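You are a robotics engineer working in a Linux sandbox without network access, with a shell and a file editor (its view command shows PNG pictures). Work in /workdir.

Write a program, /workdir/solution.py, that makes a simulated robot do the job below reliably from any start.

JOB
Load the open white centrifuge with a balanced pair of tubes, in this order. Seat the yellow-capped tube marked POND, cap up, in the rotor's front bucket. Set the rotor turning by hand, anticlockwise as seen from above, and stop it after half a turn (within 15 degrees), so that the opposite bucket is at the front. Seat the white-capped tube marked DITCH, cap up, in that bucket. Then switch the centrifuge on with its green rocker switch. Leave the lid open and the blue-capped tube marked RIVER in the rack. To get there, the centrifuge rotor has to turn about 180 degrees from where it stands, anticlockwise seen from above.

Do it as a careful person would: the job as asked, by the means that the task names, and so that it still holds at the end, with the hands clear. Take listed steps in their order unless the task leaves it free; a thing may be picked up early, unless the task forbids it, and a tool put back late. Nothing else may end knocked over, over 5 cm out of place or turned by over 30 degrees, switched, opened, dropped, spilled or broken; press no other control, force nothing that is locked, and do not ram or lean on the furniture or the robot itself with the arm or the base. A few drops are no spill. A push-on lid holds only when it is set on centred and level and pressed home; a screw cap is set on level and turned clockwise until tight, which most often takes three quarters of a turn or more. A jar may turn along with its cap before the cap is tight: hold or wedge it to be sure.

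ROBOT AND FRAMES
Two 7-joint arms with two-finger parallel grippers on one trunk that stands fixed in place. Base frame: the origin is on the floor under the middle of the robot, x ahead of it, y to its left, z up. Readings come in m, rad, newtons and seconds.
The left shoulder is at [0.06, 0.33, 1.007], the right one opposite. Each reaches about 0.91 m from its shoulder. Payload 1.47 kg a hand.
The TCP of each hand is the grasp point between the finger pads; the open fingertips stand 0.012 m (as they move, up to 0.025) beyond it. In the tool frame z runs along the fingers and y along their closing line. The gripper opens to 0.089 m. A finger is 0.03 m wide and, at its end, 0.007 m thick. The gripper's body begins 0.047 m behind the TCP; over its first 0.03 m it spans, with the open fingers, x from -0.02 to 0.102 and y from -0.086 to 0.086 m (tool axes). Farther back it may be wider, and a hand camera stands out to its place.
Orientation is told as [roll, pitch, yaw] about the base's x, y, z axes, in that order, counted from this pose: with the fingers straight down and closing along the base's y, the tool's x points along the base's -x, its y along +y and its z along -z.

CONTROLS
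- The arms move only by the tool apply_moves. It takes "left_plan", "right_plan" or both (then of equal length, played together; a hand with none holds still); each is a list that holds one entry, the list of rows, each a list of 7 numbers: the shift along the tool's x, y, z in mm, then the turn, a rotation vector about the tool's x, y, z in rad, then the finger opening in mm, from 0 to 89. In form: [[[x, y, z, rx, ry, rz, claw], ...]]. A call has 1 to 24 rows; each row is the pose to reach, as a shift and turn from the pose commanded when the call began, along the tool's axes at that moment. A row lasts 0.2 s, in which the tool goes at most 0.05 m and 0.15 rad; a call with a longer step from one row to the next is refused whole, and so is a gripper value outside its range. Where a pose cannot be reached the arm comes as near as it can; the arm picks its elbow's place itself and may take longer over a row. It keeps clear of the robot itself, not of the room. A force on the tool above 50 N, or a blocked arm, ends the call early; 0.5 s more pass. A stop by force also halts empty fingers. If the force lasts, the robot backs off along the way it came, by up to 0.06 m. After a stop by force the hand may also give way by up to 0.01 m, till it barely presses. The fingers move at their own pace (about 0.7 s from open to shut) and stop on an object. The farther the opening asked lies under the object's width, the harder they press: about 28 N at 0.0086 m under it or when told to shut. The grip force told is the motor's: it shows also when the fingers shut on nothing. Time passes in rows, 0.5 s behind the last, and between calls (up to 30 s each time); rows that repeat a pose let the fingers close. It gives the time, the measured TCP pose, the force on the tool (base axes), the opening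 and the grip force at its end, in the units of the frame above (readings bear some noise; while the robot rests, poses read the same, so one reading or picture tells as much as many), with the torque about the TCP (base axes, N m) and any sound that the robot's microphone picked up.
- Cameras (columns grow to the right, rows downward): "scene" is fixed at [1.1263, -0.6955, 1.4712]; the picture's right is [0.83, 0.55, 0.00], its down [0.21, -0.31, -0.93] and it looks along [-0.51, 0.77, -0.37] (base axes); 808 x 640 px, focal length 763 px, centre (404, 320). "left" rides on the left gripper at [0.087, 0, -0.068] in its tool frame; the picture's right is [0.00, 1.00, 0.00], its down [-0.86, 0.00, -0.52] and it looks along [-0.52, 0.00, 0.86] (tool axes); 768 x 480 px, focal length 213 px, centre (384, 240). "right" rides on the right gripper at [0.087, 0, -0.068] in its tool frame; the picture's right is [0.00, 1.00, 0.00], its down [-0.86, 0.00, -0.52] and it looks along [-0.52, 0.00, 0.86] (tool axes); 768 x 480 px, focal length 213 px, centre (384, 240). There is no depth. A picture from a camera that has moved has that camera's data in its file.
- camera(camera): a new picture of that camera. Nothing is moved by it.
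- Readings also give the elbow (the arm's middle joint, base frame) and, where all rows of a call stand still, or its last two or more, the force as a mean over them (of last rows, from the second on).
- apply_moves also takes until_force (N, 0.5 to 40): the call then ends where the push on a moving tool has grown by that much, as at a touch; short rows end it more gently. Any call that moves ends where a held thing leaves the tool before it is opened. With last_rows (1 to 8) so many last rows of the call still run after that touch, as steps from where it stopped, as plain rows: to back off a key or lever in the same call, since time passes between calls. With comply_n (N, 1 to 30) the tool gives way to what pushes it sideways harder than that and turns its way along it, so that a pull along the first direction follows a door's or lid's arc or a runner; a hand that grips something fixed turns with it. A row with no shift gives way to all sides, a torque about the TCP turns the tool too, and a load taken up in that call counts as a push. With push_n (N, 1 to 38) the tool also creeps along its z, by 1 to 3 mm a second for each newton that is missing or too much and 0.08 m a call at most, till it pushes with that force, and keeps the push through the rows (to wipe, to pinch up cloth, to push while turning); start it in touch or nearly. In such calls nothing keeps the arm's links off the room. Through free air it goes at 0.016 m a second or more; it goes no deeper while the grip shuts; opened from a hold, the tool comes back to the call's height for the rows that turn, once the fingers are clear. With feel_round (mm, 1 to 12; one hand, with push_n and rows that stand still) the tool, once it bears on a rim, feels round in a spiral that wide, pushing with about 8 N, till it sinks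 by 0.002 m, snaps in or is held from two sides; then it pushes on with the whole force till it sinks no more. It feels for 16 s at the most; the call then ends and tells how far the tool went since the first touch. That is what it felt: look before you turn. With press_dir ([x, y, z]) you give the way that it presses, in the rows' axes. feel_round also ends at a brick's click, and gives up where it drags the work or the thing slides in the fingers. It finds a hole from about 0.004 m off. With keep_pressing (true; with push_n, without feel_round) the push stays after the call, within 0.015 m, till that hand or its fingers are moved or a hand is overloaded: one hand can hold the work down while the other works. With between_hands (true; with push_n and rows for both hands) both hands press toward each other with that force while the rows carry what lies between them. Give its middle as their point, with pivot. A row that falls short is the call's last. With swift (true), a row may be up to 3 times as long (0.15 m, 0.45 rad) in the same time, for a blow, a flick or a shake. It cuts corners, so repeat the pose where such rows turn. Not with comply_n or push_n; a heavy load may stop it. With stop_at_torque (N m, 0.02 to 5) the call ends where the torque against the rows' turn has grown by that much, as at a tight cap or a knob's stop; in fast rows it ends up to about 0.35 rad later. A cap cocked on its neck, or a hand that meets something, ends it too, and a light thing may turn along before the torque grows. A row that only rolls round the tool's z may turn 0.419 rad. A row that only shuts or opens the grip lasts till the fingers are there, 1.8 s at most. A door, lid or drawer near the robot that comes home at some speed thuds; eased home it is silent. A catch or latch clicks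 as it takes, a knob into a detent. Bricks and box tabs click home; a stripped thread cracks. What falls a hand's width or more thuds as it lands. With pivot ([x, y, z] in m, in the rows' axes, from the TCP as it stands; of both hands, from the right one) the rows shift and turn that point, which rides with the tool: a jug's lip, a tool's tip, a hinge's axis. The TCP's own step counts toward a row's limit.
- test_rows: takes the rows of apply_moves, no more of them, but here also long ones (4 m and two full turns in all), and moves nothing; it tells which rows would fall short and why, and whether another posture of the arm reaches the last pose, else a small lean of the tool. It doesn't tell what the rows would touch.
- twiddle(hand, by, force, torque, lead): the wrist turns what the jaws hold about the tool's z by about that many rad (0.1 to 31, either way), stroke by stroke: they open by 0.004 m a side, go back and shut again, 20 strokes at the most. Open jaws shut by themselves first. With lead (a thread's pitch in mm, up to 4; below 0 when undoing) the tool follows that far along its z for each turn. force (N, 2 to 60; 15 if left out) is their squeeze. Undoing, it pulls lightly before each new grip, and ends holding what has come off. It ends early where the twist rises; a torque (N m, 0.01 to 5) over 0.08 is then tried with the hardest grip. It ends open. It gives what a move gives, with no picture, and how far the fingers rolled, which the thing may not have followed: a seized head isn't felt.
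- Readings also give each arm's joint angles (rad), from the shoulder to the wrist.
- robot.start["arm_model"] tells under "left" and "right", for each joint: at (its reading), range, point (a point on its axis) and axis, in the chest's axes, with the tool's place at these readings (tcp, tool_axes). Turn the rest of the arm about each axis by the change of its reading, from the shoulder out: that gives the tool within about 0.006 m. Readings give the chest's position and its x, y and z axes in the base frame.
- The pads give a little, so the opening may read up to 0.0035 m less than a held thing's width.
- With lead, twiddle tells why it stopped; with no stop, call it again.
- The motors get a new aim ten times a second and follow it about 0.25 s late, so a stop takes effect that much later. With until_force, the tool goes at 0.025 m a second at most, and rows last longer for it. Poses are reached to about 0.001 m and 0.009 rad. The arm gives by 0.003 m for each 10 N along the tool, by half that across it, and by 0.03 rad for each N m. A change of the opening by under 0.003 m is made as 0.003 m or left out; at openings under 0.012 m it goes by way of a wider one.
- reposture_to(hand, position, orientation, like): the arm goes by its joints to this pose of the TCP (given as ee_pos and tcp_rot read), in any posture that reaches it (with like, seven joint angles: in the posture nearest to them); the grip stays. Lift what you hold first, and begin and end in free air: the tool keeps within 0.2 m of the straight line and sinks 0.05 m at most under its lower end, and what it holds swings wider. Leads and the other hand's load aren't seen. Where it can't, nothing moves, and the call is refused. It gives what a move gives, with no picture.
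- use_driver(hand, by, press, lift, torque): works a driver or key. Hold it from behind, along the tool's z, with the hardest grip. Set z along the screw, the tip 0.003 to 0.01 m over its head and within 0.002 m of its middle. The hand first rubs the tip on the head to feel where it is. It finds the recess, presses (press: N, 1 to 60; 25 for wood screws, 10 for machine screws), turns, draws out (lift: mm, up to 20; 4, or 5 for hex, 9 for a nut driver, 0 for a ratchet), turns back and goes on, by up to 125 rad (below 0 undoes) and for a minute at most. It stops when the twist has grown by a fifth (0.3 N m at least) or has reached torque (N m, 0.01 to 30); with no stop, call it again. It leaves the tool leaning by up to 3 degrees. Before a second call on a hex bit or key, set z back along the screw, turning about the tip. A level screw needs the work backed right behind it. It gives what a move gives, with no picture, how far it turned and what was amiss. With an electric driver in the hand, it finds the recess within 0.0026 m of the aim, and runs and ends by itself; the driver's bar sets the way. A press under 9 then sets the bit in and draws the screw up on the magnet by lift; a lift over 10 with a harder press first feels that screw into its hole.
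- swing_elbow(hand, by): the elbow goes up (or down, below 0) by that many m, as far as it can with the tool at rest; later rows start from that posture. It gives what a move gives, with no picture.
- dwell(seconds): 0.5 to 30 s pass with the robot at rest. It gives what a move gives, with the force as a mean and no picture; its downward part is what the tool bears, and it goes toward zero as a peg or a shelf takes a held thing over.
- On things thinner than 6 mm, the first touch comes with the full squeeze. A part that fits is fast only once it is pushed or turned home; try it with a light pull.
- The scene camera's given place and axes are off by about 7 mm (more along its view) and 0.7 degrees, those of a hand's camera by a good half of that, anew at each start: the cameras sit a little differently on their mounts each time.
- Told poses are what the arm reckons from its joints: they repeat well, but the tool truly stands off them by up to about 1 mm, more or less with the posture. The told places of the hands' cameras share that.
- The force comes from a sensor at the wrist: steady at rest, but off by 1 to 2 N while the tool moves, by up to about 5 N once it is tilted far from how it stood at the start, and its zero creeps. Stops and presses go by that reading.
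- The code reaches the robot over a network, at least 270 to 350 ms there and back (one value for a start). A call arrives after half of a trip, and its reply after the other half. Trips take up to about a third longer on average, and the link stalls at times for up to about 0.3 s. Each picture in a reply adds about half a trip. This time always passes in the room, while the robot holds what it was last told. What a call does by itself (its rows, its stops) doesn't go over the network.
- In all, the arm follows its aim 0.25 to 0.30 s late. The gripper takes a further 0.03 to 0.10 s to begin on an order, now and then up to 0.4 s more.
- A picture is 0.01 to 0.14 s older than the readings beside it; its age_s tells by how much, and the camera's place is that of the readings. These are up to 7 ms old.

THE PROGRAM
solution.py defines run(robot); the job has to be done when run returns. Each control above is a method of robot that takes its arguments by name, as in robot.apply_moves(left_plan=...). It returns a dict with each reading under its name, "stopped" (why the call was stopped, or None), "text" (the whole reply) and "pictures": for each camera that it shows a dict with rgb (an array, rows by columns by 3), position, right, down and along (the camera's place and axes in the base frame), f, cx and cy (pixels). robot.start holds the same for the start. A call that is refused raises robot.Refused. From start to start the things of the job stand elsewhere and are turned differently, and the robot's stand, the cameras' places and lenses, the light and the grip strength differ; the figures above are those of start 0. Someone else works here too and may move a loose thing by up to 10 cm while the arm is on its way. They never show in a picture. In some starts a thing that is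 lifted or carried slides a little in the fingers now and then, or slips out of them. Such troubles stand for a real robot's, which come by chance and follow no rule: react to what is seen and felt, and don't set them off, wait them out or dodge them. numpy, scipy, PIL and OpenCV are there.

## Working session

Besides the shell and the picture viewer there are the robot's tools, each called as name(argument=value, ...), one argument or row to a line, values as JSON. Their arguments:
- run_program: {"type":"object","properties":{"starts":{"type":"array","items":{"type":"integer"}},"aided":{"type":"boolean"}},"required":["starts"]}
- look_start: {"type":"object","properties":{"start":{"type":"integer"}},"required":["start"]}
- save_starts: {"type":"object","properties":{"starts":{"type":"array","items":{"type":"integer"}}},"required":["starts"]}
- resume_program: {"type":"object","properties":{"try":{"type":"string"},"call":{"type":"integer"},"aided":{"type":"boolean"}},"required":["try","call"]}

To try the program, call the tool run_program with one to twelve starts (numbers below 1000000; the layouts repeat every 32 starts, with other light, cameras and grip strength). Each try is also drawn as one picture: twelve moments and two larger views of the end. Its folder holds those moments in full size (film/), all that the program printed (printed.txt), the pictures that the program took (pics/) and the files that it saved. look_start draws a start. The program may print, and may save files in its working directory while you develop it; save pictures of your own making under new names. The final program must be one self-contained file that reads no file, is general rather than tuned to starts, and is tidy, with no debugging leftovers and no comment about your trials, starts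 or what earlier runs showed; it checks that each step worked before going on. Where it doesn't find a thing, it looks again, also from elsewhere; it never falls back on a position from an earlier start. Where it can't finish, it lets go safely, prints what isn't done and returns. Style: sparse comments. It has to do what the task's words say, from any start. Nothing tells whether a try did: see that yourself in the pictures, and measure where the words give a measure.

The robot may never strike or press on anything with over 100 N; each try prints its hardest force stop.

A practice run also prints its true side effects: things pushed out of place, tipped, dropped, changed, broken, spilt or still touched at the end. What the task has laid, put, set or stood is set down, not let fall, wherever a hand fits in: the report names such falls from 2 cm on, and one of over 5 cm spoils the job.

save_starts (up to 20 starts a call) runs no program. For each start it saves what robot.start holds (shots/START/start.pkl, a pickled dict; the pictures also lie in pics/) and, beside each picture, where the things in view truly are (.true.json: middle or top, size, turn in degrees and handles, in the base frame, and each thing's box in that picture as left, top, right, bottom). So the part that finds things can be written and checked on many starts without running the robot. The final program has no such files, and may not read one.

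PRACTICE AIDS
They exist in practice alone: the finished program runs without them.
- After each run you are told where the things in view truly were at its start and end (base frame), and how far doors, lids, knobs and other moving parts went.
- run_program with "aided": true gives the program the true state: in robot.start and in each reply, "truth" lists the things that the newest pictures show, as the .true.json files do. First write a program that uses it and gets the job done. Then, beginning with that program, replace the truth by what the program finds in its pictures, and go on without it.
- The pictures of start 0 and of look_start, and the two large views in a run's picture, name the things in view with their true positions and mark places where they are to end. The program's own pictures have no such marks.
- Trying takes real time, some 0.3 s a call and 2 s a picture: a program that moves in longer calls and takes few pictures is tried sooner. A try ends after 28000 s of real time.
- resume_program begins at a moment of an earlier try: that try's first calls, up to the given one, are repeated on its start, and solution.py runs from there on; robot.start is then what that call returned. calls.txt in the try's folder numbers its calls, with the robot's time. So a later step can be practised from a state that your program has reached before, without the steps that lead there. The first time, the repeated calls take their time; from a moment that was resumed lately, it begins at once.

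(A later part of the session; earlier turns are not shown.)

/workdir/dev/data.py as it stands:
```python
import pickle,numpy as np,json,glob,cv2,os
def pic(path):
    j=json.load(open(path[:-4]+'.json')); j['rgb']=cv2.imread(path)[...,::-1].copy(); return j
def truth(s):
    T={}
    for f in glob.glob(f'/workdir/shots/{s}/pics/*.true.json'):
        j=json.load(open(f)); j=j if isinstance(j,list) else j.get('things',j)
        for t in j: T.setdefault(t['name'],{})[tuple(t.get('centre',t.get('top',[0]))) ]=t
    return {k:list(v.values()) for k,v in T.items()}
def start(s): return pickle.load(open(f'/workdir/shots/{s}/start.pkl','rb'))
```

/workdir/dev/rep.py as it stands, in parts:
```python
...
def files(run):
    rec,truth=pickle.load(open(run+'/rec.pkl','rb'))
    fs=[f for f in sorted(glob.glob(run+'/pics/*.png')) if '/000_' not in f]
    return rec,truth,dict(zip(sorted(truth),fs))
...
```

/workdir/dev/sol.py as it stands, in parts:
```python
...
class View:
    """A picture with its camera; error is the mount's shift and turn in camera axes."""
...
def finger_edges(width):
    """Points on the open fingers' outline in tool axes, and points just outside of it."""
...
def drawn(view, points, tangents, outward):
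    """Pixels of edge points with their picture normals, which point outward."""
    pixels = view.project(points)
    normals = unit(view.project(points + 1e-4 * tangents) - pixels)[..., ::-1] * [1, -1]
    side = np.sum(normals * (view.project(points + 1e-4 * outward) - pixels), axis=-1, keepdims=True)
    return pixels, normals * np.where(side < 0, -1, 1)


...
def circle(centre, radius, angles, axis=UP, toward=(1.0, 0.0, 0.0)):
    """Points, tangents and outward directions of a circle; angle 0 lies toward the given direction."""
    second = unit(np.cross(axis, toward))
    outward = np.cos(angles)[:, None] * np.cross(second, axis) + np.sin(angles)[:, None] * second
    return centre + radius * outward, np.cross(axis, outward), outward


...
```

```bash
cd /workdir/dev; cat src/e_job.py
```

```text
def grasp_pose(top, axes, depth):
    """The pose that has a standing tube between the pads, depth under its top."""
    return top - depth * UP - PINCH * axes[:, 2], axes


def clear_of_tubes(pose, tops):
    """Whether the hand, coming down to this pose, keeps off these standing tubes."""
    points = np.reshape(tops, (-1, 1, 3)) - np.linspace(0, 0.07, 15)[:, None] * UP
    x, y, z = ((points - pose[0]) @ pose[1]).T
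    body = z < -0.038
    half = np.where(body, 0.06, APPROACH / 2000 + 0.0075 + 0.55 * np.maximum(0.005 - z, 0))
    return not np.any((z < 0.03) & (x > -0.028) & (body | (x < 0.02)) & (np.abs(y) < half + CAP_RADIUS))


class Job:
    def __init__(self, robot):
        self.rig = Rig(robot)
        self.hands = self.rig.hands
        self.views = []
        self.case = self.rack = self.main = None
        self.front = self.first_front = 0.0
        self.seated = {}
        self.taken = None  # of the tube taken last: colour, hand, rack slot and the hand's heading there

    @property
    def bench(self):
        return self.case.origin[2]

    def mouth(self):
        return self.case.to_base(bucket_places(self.front)[0])

    def rise(self, hand, **options):
        if hand.place[2] < self.bench + TRAVEL_HEIGHT - 0.01:
            hand.move(hand.within_reach(([*hand.place[:2], self.bench + TRAVEL_HEIGHT], hand.axes)), **options)

    def use(self, hand):
        """Get the other hand out of this one's way."""
        for other in self.hands:
            if other is not hand and other.miss(other.home) > 0.03:
                self.rise(other)
                other.move(other.home, opening=89)
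        return hand

    def search(self, finder, what):
        """The best find in the views at hand, or else in new ones from round about."""
        views, self.views = self.views, []
        for heading, tilt in ((0, 50), (45, 50), (-35, 50), (0, 25), (75, 35), (None, None)):
            found = max(map(finder, views), key=lambda f: f[0], default=(0, None))[1]
            if found is not None or heading is None:
                break
            for hand in self.hands:
                if self.case is not None:
                    self.rise(hand)
                hand.move((hand.home[0], tool_axes(hand.side * heading * DEG, tilt * DEG)), opening=89)
            views = [hand.look() for hand in self.hands]
        if found is None:
            raise Unfinished(f"{what} was not found")
        self.views = views
        return found

    def look_at(self, hands, target, facing):
        """A view of target from above, by the first of the hands that gets there with ease."""
        choices = []
        for hand, tilt in itertools.product(hands, np.array([55, 40, 20]) * DEG):
            heading = facing + np.clip(wrap(bearing(target - hand.shoulder) - facing), -30 * DEG, 30 * DEG)
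            axes = tool_axes(heading, tilt)
            sight = axes @ MOUNT_AXES @ [0, 0.08, 1]
            camera = target + sight * (self.bench + TRAVEL_HEIGHT + (axes @ MOUNT)[2] - target[2]) / sight[2]
            pose = (camera - axes @ MOUNT, axes)
            choices.append((max(abs(hand.stretch(pose) - 0.47), 0.15), len(choices), hand, pose))
        hand, pose = min(choices)[2:]
        self.rise(self.use(hand))
        hand.move(hand.within_reach(pose), opening=89)
        return hand.look()

    def look_in(self, slack=0.004, first=0):
        """Look into the centrifuge and update the angle of its foremost bucket."""
        hand = self.use(self.main)
        self.rise(hand)
        for x, y, z in np.roll([(-0.135, 0, 0), (-0.16, 0.02, 0.03), (-0.18, -0.03, 0.07)], -first, axis=0):
            hand.move((self.case.to_base([x, y, TRAVEL_HEIGHT + z + slack]), tool_axes(self.case.heading, 50 * DEG)),
                      opening=89)
            view = hand.look()
            found = find_rotor(view, self.case, slack)
            if found is not None:
                self.case, self.front = found[0] if slack > 0.01 else self.case, found[1]
                return view
        raise Unfinished("the rotor's buckets were not found")

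    def survey(self, *expected):
        """Note at what angle each tube is seated; looks from other places while one is missing."""
        for lookout in range(3):
            self.seated = find_seated(self.look_in(first=lookout), self.case, self.front)
            if all(colour in self.seated for colour in expected):
                break

    def prepare(self):
        """Turn the cameras up, find centrifuge and rack, and measure the rotor."""
        pictures = self.rig.robot.start["pictures"]
        self.rig.call("apply_moves", **{hand.name + "_plan": [hand.roll_rows()] for hand in self.hands})
        self.rig.together({hand: hand.home for hand in self.hands})
        self.views = [hand.look() for hand in self.hands]
        self.views += [View(pictures[hand.name], hand.error) for hand in self.hands if hand.error is not None]
        self.case = self.search(find_case, "the centrifuge")
        self.main = min(self.hands, key=lambda hand: np.linalg.norm(self.mouth() - hand.shoulder))
        self.look_in(slack=0.024)
        self.first_front = self.front
        self.rack = self.search(lambda view: find_rack(view, self.bench), "the rack")

    def tubes_in_rack(self):
        """A fresh look at the rack, which may have been moved."""
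        hands = sorted(self.hands, key=lambda hand: hand is not self.main)
        for _ in range(3):
            middle = self.rack.to_base([0, 0, RACK_TOP])
            view = self.look_at(hands, middle, self.across_rack(hands[0]))
            rack = find_rack(view, self.bench)[1]
            if rack is None:
                self.views = []
                rack = self.search(lambda view: find_rack(view, self.bench), "the rack")
            elif np.linalg.norm(rack.origin - self.rack.origin) < 0.03:
                self.rack = rack
                return find_tubes(view, rack)
            self.rack = rack
        raise Unfinished("the rack was not seen clearly")

    def across_rack(self, hand):
        away = bearing(self.rack.origin - hand.shoulder)
        return away + wrap(self.rack.heading + np.pi / 2 - away, np.pi)

    def clear_of_case(self, pose):
        """Whether hand and wrist keep off the centrifuge."""
        place, axes = pose
        points = self.case.to_local(place - np.linspace(0.03, 0.3, 10)[:, None] * axes[:, 2])
        outside = np.maximum(np.abs(points[:, :2] - [-0.03, 0]) - [CASE_HALF + 0.03, CASE_HALF], 0)
        return np.all((np.linalg.norm(outside, axis=1) > 0.085) | (points[:, 2] > RIM_TOP + 0.08))

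    def bucket_heading(self, hand, axes):
        """A flat hand has room at the rim only when it comes square to it."""
        turn, limit = wrap(bearing(self.mouth() - hand.shoulder) - self.case.heading), 25 * DEG
        return self.case.heading + np.clip(turn, -limit, limit) * (tilt_of(axes) < 45 * DEG)

    def plan_grasp(self, top, others):
        """Which hand takes the tube from the rack, with what axes and hold, and whether it hands it over."""
        ways = ((FLAT, UNDER_CAP, False, 0), (STEEP, UNDER_CAP + 0.010, False, 6), (FLAT, LOW, True, 10),
                (FLAT, ON_CAP, False, 20), (STEEP, ON_CAP, False, 21))
        plans = []
        for hand, (tilt, depth, handover, cost) in itertools.product(self.hands, ways):
            if handover and hand is self.main:
                continue
            axes = tool_axes(self.bucket_heading(hand, tool_axes(0.0, tilt)), tilt)
            at_bucket = [] if handover else [grasp_pose(self.mouth() + z * UP, axes, depth) for z in (0.05, 0.14)]
            for swing in np.arange(-60, 61, 5) * DEG:
                pose = grasp_pose(top, tool_axes(self.across_rack(hand) + swing, tilt), depth)
                stretches = [hand.stretch(p) for p in (pose, (pose[0] + 0.075 * UP, pose[1]), *at_bucket)]
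                near, far = min(stretches), max(stretches)
                if 0.2 < near and far < REACH and self.clear_of_case(pose) and clear_of_tubes(pose, others):
                    strain = 40 * max(far - 0.6, 0) + 30 * max(0.3 - near, 0) + 2 * abs(swing)
                    plans.append((cost + strain + (hand is not self.main), len(plans), hand, pose[1], depth, handover))
        if not plans:
            raise Unfinished("the tube cannot be reached")
        return min(plans)[2:]

    def take(self, hand, colour, top, axes, depth, standoff):
        """Close in on a standing tube, watching its cap, and grip it; tells whether that worked."""
        hand.move((grasp_pose(top, axes, depth)[0] + standoff, axes), opening=APPROACH)
        top = find_cap(hand.look(), colour, top, 0.014)
        if top is None:
            return False
        pose = grasp_pose(top, axes, depth)
        hand.move((pose[0] + standoff, axes), exact=True)
        top = None if hand.feel(pose) else find_cap(hand.look(), colour, top, 0.008)
        if top is not None:
            if hand.miss(grasp_pose(top, axes, depth)) > 0.0015:
                hand.feel(grasp_pose(top, axes, depth))
            hand.grip(0)
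            if abs(hand.width - 2 * (CAP_RADIUS if depth < 0.02 else TUBE_RADIUS)) < 0.0022:
                top = top - axes[:, 1] * ((top - hand.place) @ axes[:, 1])
                hand.hold(top, top - TUBE_LENGTH * UP)
                return True
            hand.grip(APPROACH)
        hand.shift(standoff, step=0.01)
        return False

    def carry(self, hand, foot, heading):
        """Bring the held tube's foot to a point, by a way above the centrifuge's rim."""
        axes, height = hand.upright(heading), max(self.bench + RIM_TOP + 0.03, foot[2])
        hand.move(hand.within_reach(hand.with_foot_at(np.r_[hand.held()[1, :2], height], hand.axes)),
                  hand.within_reach(hand.with_foot_at(np.r_[foot[:2], height], axes)),
                  hand.with_foot_at(foot, axes), step=0.03)

    def hand_over(self, giver, colour):
        """The main hand takes the tube from the other one."""
        taker = self.main
        between = (giver.shoulder + taker.shoulder) / 2
        forward = bearing((2 * giver.place + self.mouth()) / 3 - between)
        spot = between + 0.5 * level(forward)
        spot[2] = self.bench + RIM_TOP + 0.03
        heading, axes = forward - giver.side * 72 * DEG, tool_axes(forward - taker.side * 72 * DEG, FLAT)
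        back = -level(heading_of(axes))
        self.rise(taker)
        self.carry(giver, spot, heading)
        for _ in range(5):
            giver.watch(giver.look(), colour)
            giver.move(giver.with_foot_at(spot, giver.upright(heading)))
            top, foot = giver.held()
            cap_free = giver.hold_depth() > LOW - 0.005
            depth = 0.004 if cap_free else LOW + 0.047
            taker.move((grasp_pose(top, axes, depth)[0] + 0.07 * back, axes), opening=APPROACH)
            if not cap_free:
                if taker.clasp(top, foot, depth) and not giver.clasp(top, foot, LOW):
                    raise Unfinished(f"the {colour} tube could not be handed over")
            elif self.take(taker, colour, top, axes, depth, 0.035 * back):
                # Each in turn moves down, so that the taker ends with the secure hold under the cap.
                top, foot = taker.held()
                if giver.clasp(top, foot, UNDER_CAP + 0.05):
                    taker.clasp(top, foot, UNDER_CAP)
            free = giver if cap_free and taker.tube is not None else taker
            free.grip(40)
            free.shift(-0.08 * level(heading_of(free.axes)), step=0.02)
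            if free is giver:
                return
        raise Unfinished(f"the {colour} tube could not be handed over")

    def fetch(self, colour):
        """Take a tube from the rack; returns the hand that then has it."""
        for _ in range(5):
            tubes = self.tubes_in_rack()
            if colour not in tubes:
                continue
            top = tubes.pop(colour)
            hand, axes, depth, handover = self.plan_grasp(top, list(tubes.values()))
            self.rise(self.use(hand))
            above = grasp_pose(top, axes, depth)[0]
            hand.move(hand.within_reach(([*above[:2], self.bench + TRAVEL_HEIGHT], axes)), opening=APPROACH)
            if not self.take(hand, colour, top, axes, depth, (depth + 0.035) * UP):
                continue
            self.taken = (colour, hand, hand.held()[1] + RACK_DEPTH * UP, heading_of(axes))
            hand.shift(0.07 * UP, step=0.015)
            if not handover:
                return hand
            self.hand_over(hand, colour)
            return self.main
        raise Unfinished(f"the {colour} tube could not be taken from the rack")

    def lower_in(self, hand, colour, find_mouth, depth, heading):
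        """Set the held tube down in a hole; tells whether it went in."""
        self.carry(hand, find_mouth(None) + 0.018 * UP, heading)
        blocked = 0
        for attempt in range(12):
            view = hand.look()
            mouth, seen = find_mouth(view), hand.watch(view, colour)
            off, axes = np.linalg.norm((hand.held()[1] - mouth)[:2]), hand.upright(heading)
            if not seen and attempt < 4:
                hand.move(hand.with_foot_at(mouth + 0.018 * UP + 0.01 * level(heading + attempt * 2.1), axes))
                continue
            target = mouth + 0.0035 * (blocked > 1) * level(blocked * 2.4)
            hand.move(hand.with_foot_at(target + 0.012 * UP, axes), exact=True)
            if seen and off > 0.005 and attempt < 7:
                continue
            if hand.sink(target, depth, axes):
                return True
            blocked += 1
            hand.shift((mouth[2] + 0.018 - hand.held()[1, 2]) * UP, step=0.012)
        return False

    def release(self, hand, opening):
        hand.grip(opening)
        self.rise(hand, step=0.015)

    def put_back(self, hand):
        """Return the tube to its slot or, failing that, stand it on the bench beside the rack."""
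        colour, taken_by, slot, heading = self.taken
        spot = min(self.rack.to_base([(0, -0.09, 0), (0, 0.09, 0)]),
                   key=lambda p: abs(np.linalg.norm(p - hand.shoulder) - 0.72))
        self.carry(self.use(hand), spot + 0.1 * UP, bearing(spot - hand.shoulder))
        hand.watch(hand.look(), colour)
        if hand is not taken_by or not self.lower_in(hand, colour, lambda view: slot, RACK_DEPTH, heading):
            self.carry(hand, spot + 0.02 * UP, bearing(spot - hand.shoulder))
            hand.feel(hand.with_foot_at(spot - 0.015 * UP, hand.axes))
        self.release(hand, APPROACH)

    def front_mouth(self, view):
        rotor = None if view is None else find_rotor(view, self.case, 0.004)
        if rotor is not None and abs(rotor[1] - self.front) > 1 * DEG:
            self.front = rotor[1]
        return self.mouth()

    def seat(self, colour):
        for _ in range(3):
            try:
                hand = self.fetch(colour)
                if self.lower_in(hand, colour, self.front_mouth, BUCKET_DEPTH, self.bucket_heading(hand, hand.axes)):
                    self.release(hand, 44)
                else:
                    self.put_back(hand)
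            except Dropped:
                print(f"The {colour} tube slipped out of the fingers.")
            self.survey(colour, *self.seated)
            if self.seated.get(colour) == self.front:
                return
        raise Unfinished(f"the {colour} tube is not in the front bucket")

    def stroke(self, start, end):
        """Lead a bucket from one angle to another between the open fingers, and stop it there."""
        hand = self.main
        turn = wrap(bearing(self.case.origin - hand.shoulder) - self.case.heading)
        heading = self.case.heading + np.clip(turn, -8 * DEG, 8 * DEG)
        axes = tool_axes(heading, 38 * DEG)
        angles = np.linspace(start, end, int(abs(end - start) / (5 * DEG)) + 2)
        poses = [(self.case.to_base(bucket_places(a)[0]) + 0.007 * UP - 0.006 * level(heading), axes) for a in angles]
        clear = 0.075 * UP - 0.035 * level(heading)
        hand.move(hand.within_reach((poses[0][0] + clear + 0.025 * UP, axes)),
                  (poses[0][0] + 0.4 * clear, axes), opening=62)
        if not hand.feel(poses[0], force=6):
            hand.grip(48)
            hand.play(hand.rows(poses[1:] + poses[-1:] * 2), until_force=25)
            hand.grip(66)
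        hand.move(hand.within_reach((hand.place + clear, axes)), step=0.02)

    def half_turn(self):
        """Turn the rotor stroke by stroke till the yellow tube is at the back."""
        for _ in range(8):
            if "yellow" not in self.seated:
                raise Unfinished("the yellow tube is not seen in the rotor")
            left = self.first_front + np.pi - self.seated["yellow"]
            if abs(left) < 5 * DEG:
                return
            start = self.front - np.pi / 2 if left > 0 and self.front > 36 * DEG else self.front
            self.stroke(start, np.clip(start + left, -45 * DEG, 45 * DEG))
            self.survey("yellow")
        raise Unfinished("the rotor does not turn as it should")

    def switch_on(self):
        hand = self.use(self.main)
        axes, inward = tool_axes(self.case.heading, 55 * DEG), self.case.axes @ PANEL_INWARD
        lookout = self.case.to_base(ROCKER + [-0.09, 0, 0.11])
        self.rise(hand)
        hand.move(([*lookout[:2], hand.place[2]], axes), (lookout, axes), opening=0)
        for force in (12, 22, 32, 38, 38, None):
            view = hand.look()
            if display_lit(view, self.case):
                return
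            spot = find_rocker(view, self.case)
            if spot is None:
                lookout = lookout + self.case.axes @ [-0.015, 0.01, 0.01]
            elif force is not None:
                touch = spot + 0.015 * axes[:, 0] - 0.025 * axes[:, 2]  # the fingertips' lower edge presses
                hand.move((touch - 0.05 * inward, axes), (touch - 0.015 * inward, axes), step=0.025, exact=True)
                hand.feel((touch - 0.007 * inward, axes))
                hand.press(inward, 0.015 + 0.0004 * force, force)
                hand.shift(-0.04 * inward, step=0.02)
            hand.move((lookout, axes))
        raise Unfinished("the centrifuge did not come on")

    def check(self):
        for colour, wanted in (("yellow", np.pi), ("white", 0.0)):
            angle = self.seated.get(colour)
            if angle is None or abs(wrap(angle - self.first_front - wanted)) > 12 * DEG:
                raise Unfinished(f"the {colour} tube is not where it belongs")

    def withdraw(self):
        for hand in self.hands:
            if hand.tube is not None:
                self.put_back(hand)
        if self.case is not None:
            self.use(None)


def run(robot):
    job = Job(robot)
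    steps = [("find centrifuge and rack", job.prepare),
             ("seat the yellow tube", lambda: job.seat("yellow")),
             ("turn the rotor by half a turn", job.half_turn),
             ("seat the white tube", lambda: job.seat("white")),
             ("check the load", job.check),
             ("switch the centrifuge on", job.switch_on)]
    try:
        while steps:
            steps[0][1]()
            del steps[0]
        print("Done.")
    except (Unfinished, robot.Refused) as reason:
        print(f"Stopped: {reason}. Not done: {'; '.join(name for name, _ in steps)}.")
    try:
        job.withdraw()
    except (Unfinished, robot.Refused) as reason:
        print(f"The hands are not back at rest: {reason}.")
```

```bash
cd /workdir/dev; ls; ls ../runs | tail -30; cat ../hook.py 2>/dev/null || cat hook.py; cat rep.py; cat t_acc.py; cat brief.sh lg.sh
```

```text
brief.sh
build.sh
crop.py
data.py
ed.py
hook.py
ins.sh
lg.sh
lib0.py
mont.py
rep.py
show.sh
sol.py
solution_016.py
solution_018.py
src
src_v013
src_v016
t_acc.py
t_col.py
t_find.py
t_held.py
t_mount.py
t_plan.py
t_rock.py
t_rot.py
t_seat.py
tri.py
014_start7
015_start0
015_start12
015_start16
015_start5
015_start6
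015_start9
016_start15
016_start16
016_start5
016_start6
017_start6
018_start15
018_start16
018_start6
018_start7
019_start15
020_start15
021_start10
021_start11
021_start13
021_start14
021_start17
021_start18
021_start19
021_start2
021_start20
021_start21
021_start5
021_start8
# ---- development logging ----
import pickle, traceback, time, sys
np.set_printoptions(precision=4, suppress=True, linewidth=200)
_f = open('log.txt', 'w')
def _log(*a): print(*a, file=_f, flush=True)
def _fmt(x):
    if isinstance(x, Frame): return 'Frame(%s %.1f)' % (np.round(x.origin, 4), x.heading / DEG)
    if isinstance(x, Hand): return x.name
    if isinstance(x, View): return 'view'
    if callable(x): return 'fn'
    if isinstance(x, (tuple, list)): return '(' + ', '.join(map(_fmt, x)) + ')'
    if isinstance(x, dict): return '{' + ', '.join('%s: %s' % (k, _fmt(v)) for k, v in x.items()) + '}'
    if isinstance(x, np.ndarray): return 'R(h%.0f t%.0f)' % (bearing(np.cross(UP, x[:, 1])) / DEG, np.arccos(np.clip(-x[2, 2], -1, 1)) / DEG) if x.shape == (3, 3) else str(np.round(x, 4).tolist())
    if isinstance(x, float): return '%.4f' % x
    return str(x)
_rec = []
def _wrapf(name):
    fn = globals()[name]
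    def w(*a, **k):
        t = time.process_time(); r = fn(*a, **k)
        _log('    ', name, _fmt([x for x in a if isinstance(x, str)]), '->', _fmt(r), '%.2fs' % (time.process_time() - t))
        if isinstance(a[0], View):
            _rec.append((name, _P.n, a[0].place, a[0].axes, [(x.origin, x.heading) if isinstance(x, Frame) else x for x in a[1:]], k))
        return r
    globals()[name] = w
for _n in [n for n in list(globals()) if n.startswith('find_') and n not in ('find_held', 'find_seated')] + ['mount_error', 'display_lit']: _wrapf(_n)
def _wrapm(name):
    fn = getattr(Job, name)
    def w(self, *a, **k):
        _log('>', name, _fmt(a)); r = fn(self, *a, **k)
        if r is not None and not isinstance(r, View): _log('<', name, _fmt(r))
        return r
    setattr(Job, name, w)
for _n in ('prepare', 'seat', 'plan_grasp', 'take', 'hand_over', 'lower_in', 'stroke', 'switch_on', 'check', 'withdraw', 'recover', 'pick_up', 'put_back'):
    if hasattr(Job, _n): _wrapm(_n)
class _Proxy:
    def __init__(s, robot): s._r = robot; s.start = robot.start; s.Refused = robot.Refused; s.n = 0; s.truth = {}
    def __getattr__(s, name):
        fn = getattr(s._r, name)
        def w(**k):
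            s.n += 1; r = fn(**k)
            if name == 'camera':
                T = r.get('truth', []); s.truth[s.n] = T
                _log('  %d pic' % s.n, k['camera'], [(t['name'][-5:], t.get('centre'), t.get('tilt', t.get('now'))) for t in T if t['name'] in ('centrifuge tube', 'centrifuge rotor')])
            elif name == 'test_rows': _log('  %d test' % s.n, [(a, b) for a, b in r.items() if 'short' in a or 'posture' in a])
            else:
                for h in HANDS:
                    if h + '_plan' in k or k.get('hand') == h:
                        R = Rotation.from_euler('xyz', r[h + '_tcp_rot']).as_matrix() @ np.diag([-1., 1, -1])
                        _log('  %d t%.1f' % (s.n, r['t']), name[:3], h[0], r[h + '_ee_pos'], _fmt(R), 'F', r[h + '_wrist_force'], 'w', r[h + '_grip_width'], 'q', np.round(r[h + '_joint angles'], 1).tolist(),
                             ('STOP ' + r['stopped'][:90]) if r['stopped'] else '', [('SHORT', b) for a, b in r.items() if 'reach' in a] or '', r.get('heard', ''))
            return r
        return w
_run = run
def run(robot):
    global _P
    _P = _Proxy(robot)
    try: _run(_P)
    except Exception: _log(traceback.format_exc()); print('CRASH', traceback.format_exc()[-300:])
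    pickle.dump((_rec, _P.truth), open('rec.pkl', 'wb'))
"""offline replay of the recorded find_* calls"""
import glob,pickle,json,numpy as np,sol
from data import pic
from sol import *
def files(run):
    rec,truth=pickle.load(open(run+'/rec.pkl','rb'))
    fs=[f for f in sorted(glob.glob(run+'/pics/*.png')) if '/000_' not in f]
    return rec,truth,dict(zip(sorted(truth),fs))
def calls(run,names=None):
    rec,truth,F=files(run); cache={}
    cands=[(0,run+'/pics/000_left.png'),(0,run+'/pics/000_right.png')]+list(F.items())
    J={f:json.load(open(f[:-4]+'.json')) for _,f in cands}
    for name,n,place,axes,args,kw in rec:
        if names and name not in names: continue
        m,f=max((c for c in cands if c[0]<=n and np.linalg.norm(np.array(J[c[1]]['position'])-place)<.02 and axes[:,2]@J[c[1]]['along']>.99),key=lambda c:c[0])
        if f not in cache:
            v=View(pic(f)); v.n=m; v.file=f; cache={f:v}
        v=cache[f]; v.place,v.axes=place,axes
        args=[Frame(*a) if isinstance(a,tuple) and len(a)==2 else a for a in args]
        yield name,v,args,kw,truth.get(v.n,[])
def T(truth,name): return [t for t in truth if t['name']==name]
if __name__=='__main__':
    import sys,mont
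    run=glob.glob('/workdir/runs/'+sys.argv[1])[0]; F=files(run)[2]
    mont.mont([F[int(n)] for n in sys.argv[2:]],'/tmp/m1.png',2,1.0 if len(sys.argv)<5 else .8)
from rep import *
import sys
np.set_printoptions(precision=1,suppress=True,linewidth=170)
for run in sorted(glob.glob('../runs/'+sys.argv[1])):
    o=[]
    for name,v,a,k,t in calls(run,sys.argv[2].split(',')):
        r=getattr(sol,name)(v,*a,**k)
        if name=='find_rotor' and T(t,'centrifuge rotor'):
            R=T(t,'centrifuge rotor')[0]
            o.append('%d:'%v.n+('None' if r is None else '%s %.1f'%(1000*(r[0].origin-[*R['centre'][:2],.91]),wrap(r[1]+r[0].heading-R['now']*DEG,np.pi/4)/DEG)))
        if name in('find_cap','find_foot') and r is not None and T(t,'centrifuge tube'):
            d=min((r-x['centre']-(.059 if name=='find_cap' else -.059)*UP for x in T(t,'centrifuge tube')),key=np.linalg.norm)
            o.append('%d%s:%s'%(v.n,a[0][0] if name=='find_cap' else 'F',1000*d))
        if name=='find_foot' and r is None: o.append('%dF:None'%v.n)
    print(run[8:],*o)
#!/bin/bash
# brief.sh RUNGLOB : stops, tube tilts at the bucket, odd things
for r in /workdir/runs/$1; do echo "== $(basename $r)"; python3 - $r <<'P'
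import sys,re
o=[];ctx=''
for l in open(sys.argv[1]+'/log.txt'):
    if l.startswith('>'):
        ctx=l.split()[1]
        if ctx in('seat','hand_over','put_back','switch_on'): o.append('['+ctx+']')
    if l.startswith('<') and 'False' in l.split()[-1] and 'plan' not in l: o.append(l.strip())
    m=re.match(r'\s+(\d+) t\S+ \w+ (\w) \[(.*?)\] R\(h(\S+) t(\d+)\) F \[(.*?)\] w (\S+)',l)
    if m and 'STOP' in l: o.append('%s:%s z%.3f t%s%s'%(m[1],ctx[:5],float(m[3].split(',')[2]),m[5],'' if 'as much as was asked' in l else ' !!'+l[l.index('STOP'):][:100].strip()))
    if m and 'SHORT' in l: o.append(m[1]+':short')
    if 'find_foot' in l and 'None' in l: o.append('nofoot')
    m=re.match(r'\s+(\d+) pic',l)
    if m:
        t=[int(x) for x in re.findall(r"' tube', \[[^\]]*\], (\d+)",l) if int(x)>2]
        if t: o.append('p%s tilt%s'%(m[1],t))
    if 'Traceback' in l: o.append('CRASH')
print(' '.join(o))
P
done
#!/bin/bash
# lg.sh run from to : compact log between call numbers
awk -v a=$2 -v b=$3 '{ if ($1 ~ /^[0-9]+$/) n=$1; if (n>=a && n<=b) print }' /workdir/runs/$1/log.txt | sed -e "s/('rotor'[^)]*), *//; s/' tube', //g; s/, /,/g; s/ app / /; s/stopped in row/row/; s/the force on the tool changed by.*/until/; s/  */ /g; s/ 0\.[0-9]*s$//" | cut -c1-${4:-170}
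```

```bash
cd /workdir/dev; grep -n mount_error ../runs/021_start10/log.txt; ./lg.sh 021_start10 0 22 150; python3 t_acc.py '021_start1[0134]' find_rotor,find_cap | cut -c1-420; cat t_mount.py
```

```text
1:     mount_error () -> [0.0005, 0.0046, -0.0012, 0.0001, 0.0006, 0.0023] 0.19s
2:     mount_error () -> [0.0035, -0.0007, 0.0034, 0.0, 0.0, -0.0054] 0.17s
9:     mount_error () -> [0.0008, 0.0044, -0.001, 0.0001, 0.0004, 0.0064] 0.19s
11:     mount_error () -> [0.0036, -0.0008, 0.0034, 0.0001, -0.0001, -0.0033] 0.19s
18:     mount_error () -> [0.0008, 0.0044, -0.001, 0.0002, 0.0003, 0.0062] 0.18s
27:     mount_error () -> [0.0008, 0.0044, -0.001, 0.0002, 0.0003, 0.0062] 0.19s
 mount_error () -> [0.0005,0.0046,-0.0012,0.0001,0.0006,0.0023]
 mount_error () -> [0.0035,-0.0007,0.0034,0.0,0.0,-0.0054]
> prepare ()
 1 t3.3 l [0.349,0.1781,1.2426] R(h0 t0) F [0.2,0.0,0.1] w 0.0887 q [0.5,-0.3,-0.0,1.6,-0.0,1.9,0.5] 
 1 t3.3 r [0.307,-0.0903,1.247] R(h-0 t0) F [-0.2,-0.2,-0.2] w 0.0887 q [0.2,-0.3,0.4,1.5,0.1,1.9,0.6] 
 2 t5.8 l [0.331,0.2899,1.2965] R(h-0 t50) F [0.7,0.4,0.0] w 0.0887 q [0.5,-1.1,-0.0,2.2,-0.4,1.2,0.4] 
 2 t5.8 r [0.3316,-0.2901,1.2958] R(h1 t50) F [0.5,-0.1,-0.4] w 0.0887 q [0.2,-1.1,0.0,2.2,-0.2,1.2,0.2] 
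 3 pic left [([0.508,-0.059,0.973],0),([0.508,-0.143,0.973],0)]
 mount_error () -> [0.0008,0.0044,-0.001,0.0001,0.0004,0.0064]
 4 pic right [([0.508,-0.059,0.973],0),([0.508,-0.143,0.973],0)]
 mount_error () -> [0.0036,-0.0008,0.0034,0.0001,-0.0001,-0.0033]
 find_case () -> (55.0623,Frame([0.8462 0.2708 0.9098] 0.4))
 find_case () -> (47.2505,Frame([0.841 0.2726 0.9083] 0.3))
 find_case () -> (48.1804,Frame([0.8405 0.2704 0.9051] 0.1))
 find_case () -> (18.4626,Frame([0.8227 0.211 0.933 ] -7.4))
 5 t11.2 l [0.7104,0.2707,1.2262] R(h0 t50) F [0.4,0.1,0.1] w 0.0887 q [0.5,0.1,-0.4,1.7,-0.1,0.6,0.2] 
 6 pic left [([0.508,-0.059,0.973],0),([0.508,-0.143,0.973],0),([0.508,-0.017,0.973],0)]
 mount_error () -> [0.0008,0.0044,-0.001,0.0002,0.0003,0.0062]
 find_rotor () -> (Frame([0.8444 0.2699 0.9117] 0.4),-0.0035)
 find_rack () -> (0.6912,Frame([ 0.5128 -0.0811 0.9117] 89.1))
 find_rack () -> (0.6656,Frame([ 0.5066 -0.0797 0.9117] 90.6))
 find_rack () -> (0.7059,Frame([ 0.5043 -0.0784 0.9117] 90.1))
 find_rack () -> (0.7778,Frame([ 0.5074 -0.0806 0.9117] 90.0))
> seat (yellow)
 7 t16.0 l [0.4096,-0.0234,1.2003] R(h-30 t55) F [0.3,0.4,0.1] w 0.0887 q [0.7,-0.5,0.1,2.3,-0.5,0.5,0.7] 
 8 pic left [([0.508,-0.059,0.973],0),([0.508,-0.143,0.973],0),([0.508,-0.017,0.973],0)]
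 mount_error () -> [0.0008,0.0044,-0.001,0.0002,0.0003,0.0062]
 find_rack () -> (0.7582,Frame([ 0.5114 -0.0817 0.9117] 89.6))
 find_cap (yellow) -> [0.5109,-0.0612,1.0337]
 find_cap (white) -> [0.5114,-0.1456,1.0337]
 find_tubes () -> {yellow: [0.5109,-0.0612,1.0337],white: [0.5114,-0.1456,1.0337],blue: [0.5118,-0.0187,1.0337]}
> plan_grasp ([0.5109,-0.0612,1.0337],([0.5114,-0.1456,1.0337],[0.5118,-0.0187,1.0337]))
< plan_grasp (left,R(h-0 t64),0.0290,False)
 9 t18.9 l [0.5033,-0.061,1.2013] R(h-1 t64) F [0.4,0.2,-0.2] w 0.0319 q [0.3,-0.1,0.6,1.9,-1.1,0.9,1.5] 
> take (left,yellow,[0.5109,-0.0612,1.0337],R(h-0 t64),0.0290,[0.0,0.0,0.064])
 10 t20.6 l [0.5025,-0.0619,1.0721] R(h-0 t64) F [0.3,0.1,-0.2] w 0.0319 q [0.3,0.0,0.6,2.1,-1.4,0.8,1.9] 
 11 pic left [([0.508,-0.059,0.973],0),([0.508,-0.143,0.973],0),([0.508,-0.017,0.973],0)]
 find_cap (yellow) -> [0.5111,-0.0596,1.0337]
 12 t22.3 l [0.5045,-0.0586,1.0729] R(h-0 t64) F [0.6,0.2,0.0] w 0.0319 q [0.3,0.0,0.6,2.1,-1.4,0.8,1.9] 
 13 t23.4 l [0.5047,-0.0593,1.0718] R(h-0 t64) F [0.4,0.2,0.0] w 0.0319 q [0.3,0.0,0.6,2.1,-1.4,0.8,1.9] 
 14 t29.1 l [0.5034,-0.0597,1.0082] R(h-0 t63) F [0.5,0.1,0.0] w 0.0319 q [0.3,0.1,0.6,2.1,-1.6,0.9,2.0] 
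 15 pic left [([0.508,-0.059,0.973],0),([0.508,-0.143,0.973],0),([0.508,-0.017,0.973],0)]
 find_cap (yellow) -> [0.5108,-0.0595,1.0337]
 16 t31.4 l [0.5035,-0.0597,1.0086] R(h-0 t64) F [0.7,0.2,0.4] w 0.0192 q [0.3,0.1,0.6,2.1,-1.6,0.9,2.0] 
 17 t32.9 l [0.5035,-0.0597,1.0086] R(h-0 t64) F [0.6,0.1,-0.1] w 0.0319 q [0.3,0.1,0.6,2.1,-1.6,0.9,2.0] 
 18 t36.0 l [0.5029,-0.0602,1.0723] R(h-0 t64) F [0.4,0.1,-0.2] w 0.0319 q [0.3,0.0,0.6,2.1,-1.4,0.8,1.9] 
< take False
 19 t37.7 l [0.5023,-0.0604,1.2018] R(h-0 t63) F [0.7,0.0,-0.3] w 0.0319 q [0.3,-0.1,0.6,1.9,-1.1,0.9,1.5] 
 20 t39.6 l [0.4112,-0.0232,1.1996] R(h-30 t55) F [0.7,0.1,-0.2] w 0.0887 q [0.7,-0.5,0.1,2.3,-0.4,0.5,0.6] 
 21 pic left [([0.508,-0.059,0.973],0),([0.508,-0.143,0.973],0),([0.508,-0.017,0.973],0)]
 find_rack () -> (0.7843,Frame([ 0.5114 -0.0815 0.9117] 89.6))
 find_cap (yellow) -> [0.5109,-0.0619,1.0337]
 find_cap (white) -> [0.5113,-0.1454,1.0337]
 find_tubes () -> {yellow: [0.5109,-0.0619,1.0337],white: [0.5113,-0.1454,1.0337],blue: [0.5118,-0.0185,1.0337]}
> plan_grasp ([0.5109,-0.0619,1.0337],([0.5113,-0.1454,1.0337],[0.5118,-0.0185,1.0337]))
< plan_grasp (left,R(h-0 t64),0.0290,False)
 22 t42.3 l [0.5034,-0.0618,1.2033] R(h-1 t64) F [0.6,0.4,-0.1] w 0.0319 q [0.3,-0.1,0.6,1.9,-1.1,0.9,1.5] 
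> take (left,yellow,[0.5109,-0.0619,1.0337],R(h-0 t64),0.0290,[0.0,0.0,0.064])
021_start10 6:[ 4.4 -0.1  1.7] 0.2 8y:[ 2.9 -2.2  1.7] 8w:[ 3.4 -2.6  1.7] 11y:[ 3.1 -0.6  1.7] 15y:[ 2.8 -0.5  1.7] 21y:[ 2.9 -2.9  1.7] 21w:[ 3.3 -2.4  1.7] 24y:[ 3.4 -1.   1.7] 27y:[ 2.9 -1.1  1.7] 34y:[ 2.6 -1.9  1.7] 34w:[ 3.4 -2.2  1.7] 37y:[ 2.9 -0.2  1.7] 40y:[ 2.6 -0.4  1.7] 46y:[ 2.9 -2.9  1.7] 46w:[ 3.4 -2.5  1.7] 49y:[ 3.3 -1.5  1.7] 52y:[ 2.9 -1.2  1.6] 59y:[ 3.7 -2.6  1.7] 59w:[ 3.5 -2.8  1.7] 62y:[ 3.7
021_start11 6:[ 1.  -0.5 -1.7] 0.2 8y:[ 0.1 -0.8 -1.7] 8w:[ 0.5 -1.1 -1.7] 11y:[ 0.8 -0.5 -1.6] 14y:[ 0.9 -0.6 -1.3] 18:[ 1.2 -0.6 -1.2] 0.2 18y:[ 0.6 -0.7 -0.4] 24:[ 0.8 -0.7 -1.7] 0.2 24y:[-0.2 -1.  -1. ] 33:[ 1.1 -0.3 -1.8] 0.0 33y:[ 0.2 -0.4 -1.8] 42:[ 0.9 -0.6 -1.5] 0.1 42y:[-0.8 -0.1 -1.6] 51:[ 1.2 -0.5 -1.7] 0.1 51y:[-0.3  0.  -1.5] 53w:[ 0.5 -1.4 -1.7] 56w:[ 1.  -0.7 -1.5] 59w:[ 0.6 -0.6 -0.8] 63:[ 1.  -0.7 -
021_start13 6:[ 1.2  0.8 -0.7] -0.1 8y:[ 0.  -0.3 -0.7] 8w:[ 0.2 -0.4 -0.7] 11y:[-0.1  0.4 -0.7] 14y:[-0.6  0.4 -0.9] 18:[ 0.8  1.  -0.6] -0.1 18y:[-0.4  0.6 -1. ] 24:[ 1.1  0.9 -0.6] -0.1 24y:[-0.2  0.6 -0.3] 33:[ 1.   0.9 -0.6] -0.1 33y:[-0.6  1.6 -1. ] 42:[ 1.   0.9 -0.8] -0.1 42y:[-0.7  0.8 -0.8] 51:[ 1.   0.5 -0.8] -0.0 51y:[-0.8  0.1 -0.6] 53w:[ 0.   0.  -0.7] 56w:[-0.1  0.2 -0.6] 59w:[-0.4  0.3 -0.6] 63:[ 1.2 
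021_start14 6:[ 0.2  2.4 -3.4] 0.1 8y:[ 0.6  2.9 -3.4] 8w:[ 0.6  2.6 -3.4] 11y:[ 1.1  1.5 -3.3] 14y:[ 1.4  1.2 -2.7] 18:[ 0.5  2.7 -3.5] -0.1 18y:[ 0.2  0.9 -1.9] 24:[ 0.3  2.7 -3.4] -0.2 24y:[ 0.4  1.7 -1.8] 33:[-0.   2.6 -3.7] -0.2 33y:[-0.2  1.8 -3.5] 42:[-0.3  2.4 -3.4] -0.1 42y:[-3.1  2.6 -3.6] 51:[-0.1  2.3 -2.9] -0.0 51y:[-2.5  1.9 -2.9] 53w:[-0.1  2.2 -3.4] 56w:[ 1.6  1.4 -3.1] 59w:[ 1.2  1.3 -1.4] 64:[ 0.3  
import pickle,numpy as np,cv2,time,sol
from sol import *
np.set_printoptions(precision=2,suppress=True,linewidth=150)
E=[];ims=[];res=[]
for s in range(22):
    st=pickle.load(open(f'../shots/{s}/start.pkl','rb'))
    for h in HANDS:
        p=st['pictures'][h]; t=time.time(); e=mount_error([p],st[h+'_grip_width']); t=time.time()-t
        if e is None: print(s,h,'none'); continue
        E.append(e*1000)
        v=View(p,e,True); px,n=drawn(v,*finger_edges(st[h+'_grip_width']))
        image=np.log(cv2.GaussianBlur(p['rgb'].mean(2),(0,0),.6)+25)
        steps=np.arange(-3,3.01,.1); line=px[:,None]+steps[:,None]*n[:,None]
        rise=sample(image,line+n[:,None])-sample(image,line-n[:,None])
        res.append(np.median(steps[rise.argmax(1)].reshape(8,10),1))
        im=cv2.resize((255*(p['rgb'][260:390,230:540]/255.)**.6).astype(np.uint8),None,fx=2,fy=2)
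        for q in px: cv2.circle(im,tuple(np.int32((q-[230,260]+.5)*2)),1,(255,0,0),-1)
        ims.append(im)
E=np.array(E);print(t,E.mean(0),E.std(0),np.abs(E).max(0));print(np.median(res,0),np.std(res,0))
cv2.imwrite('/tmp/m1.png',np.vstack([np.hstack(ims[i:i+2]) for i in range(0,8,2)])[...,::-1])
```

```bash
cd /workdir/dev; cat > t_ov.py <<'E'
from rep import *
import sys
run=glob.glob('../runs/'+sys.argv[1])[0]; rec,truth,F=files(run)
e=np.array(eval(sys.argv[2])); ims=[]
for n,w in zip(sys.argv[3::2],sys.argv[4::2]):
    p=pic(F[int(n)]); v=View(p,e,True); px,_=drawn(v,*finger_edges(float(w)))
    k=4; x0,y0=250,230
    im=cv2.resize((255*(p['rgb'][y0:390,x0:520]/255.)**.6).astype(np.uint8),None,fx=k,fy=k,interpolation=cv2.INTER_CUBIC)
    for q in px: cv2.circle(im,tuple(np.int32((q-[x0,y0]+.5)*k)),1,(255,0,0),-1)
    ims.append(im); print(p['f'])
cv2.imwrite('/tmp/m1.png',np.vstack(ims)[...,::-1])
E
python3 t_ov.py 021_start10 '[0.0008,0.0044,-0.001,0.0002,0.0003,0.0062]' 6 0.0887 15 0.0319
```

```text
213.2
213.2
```

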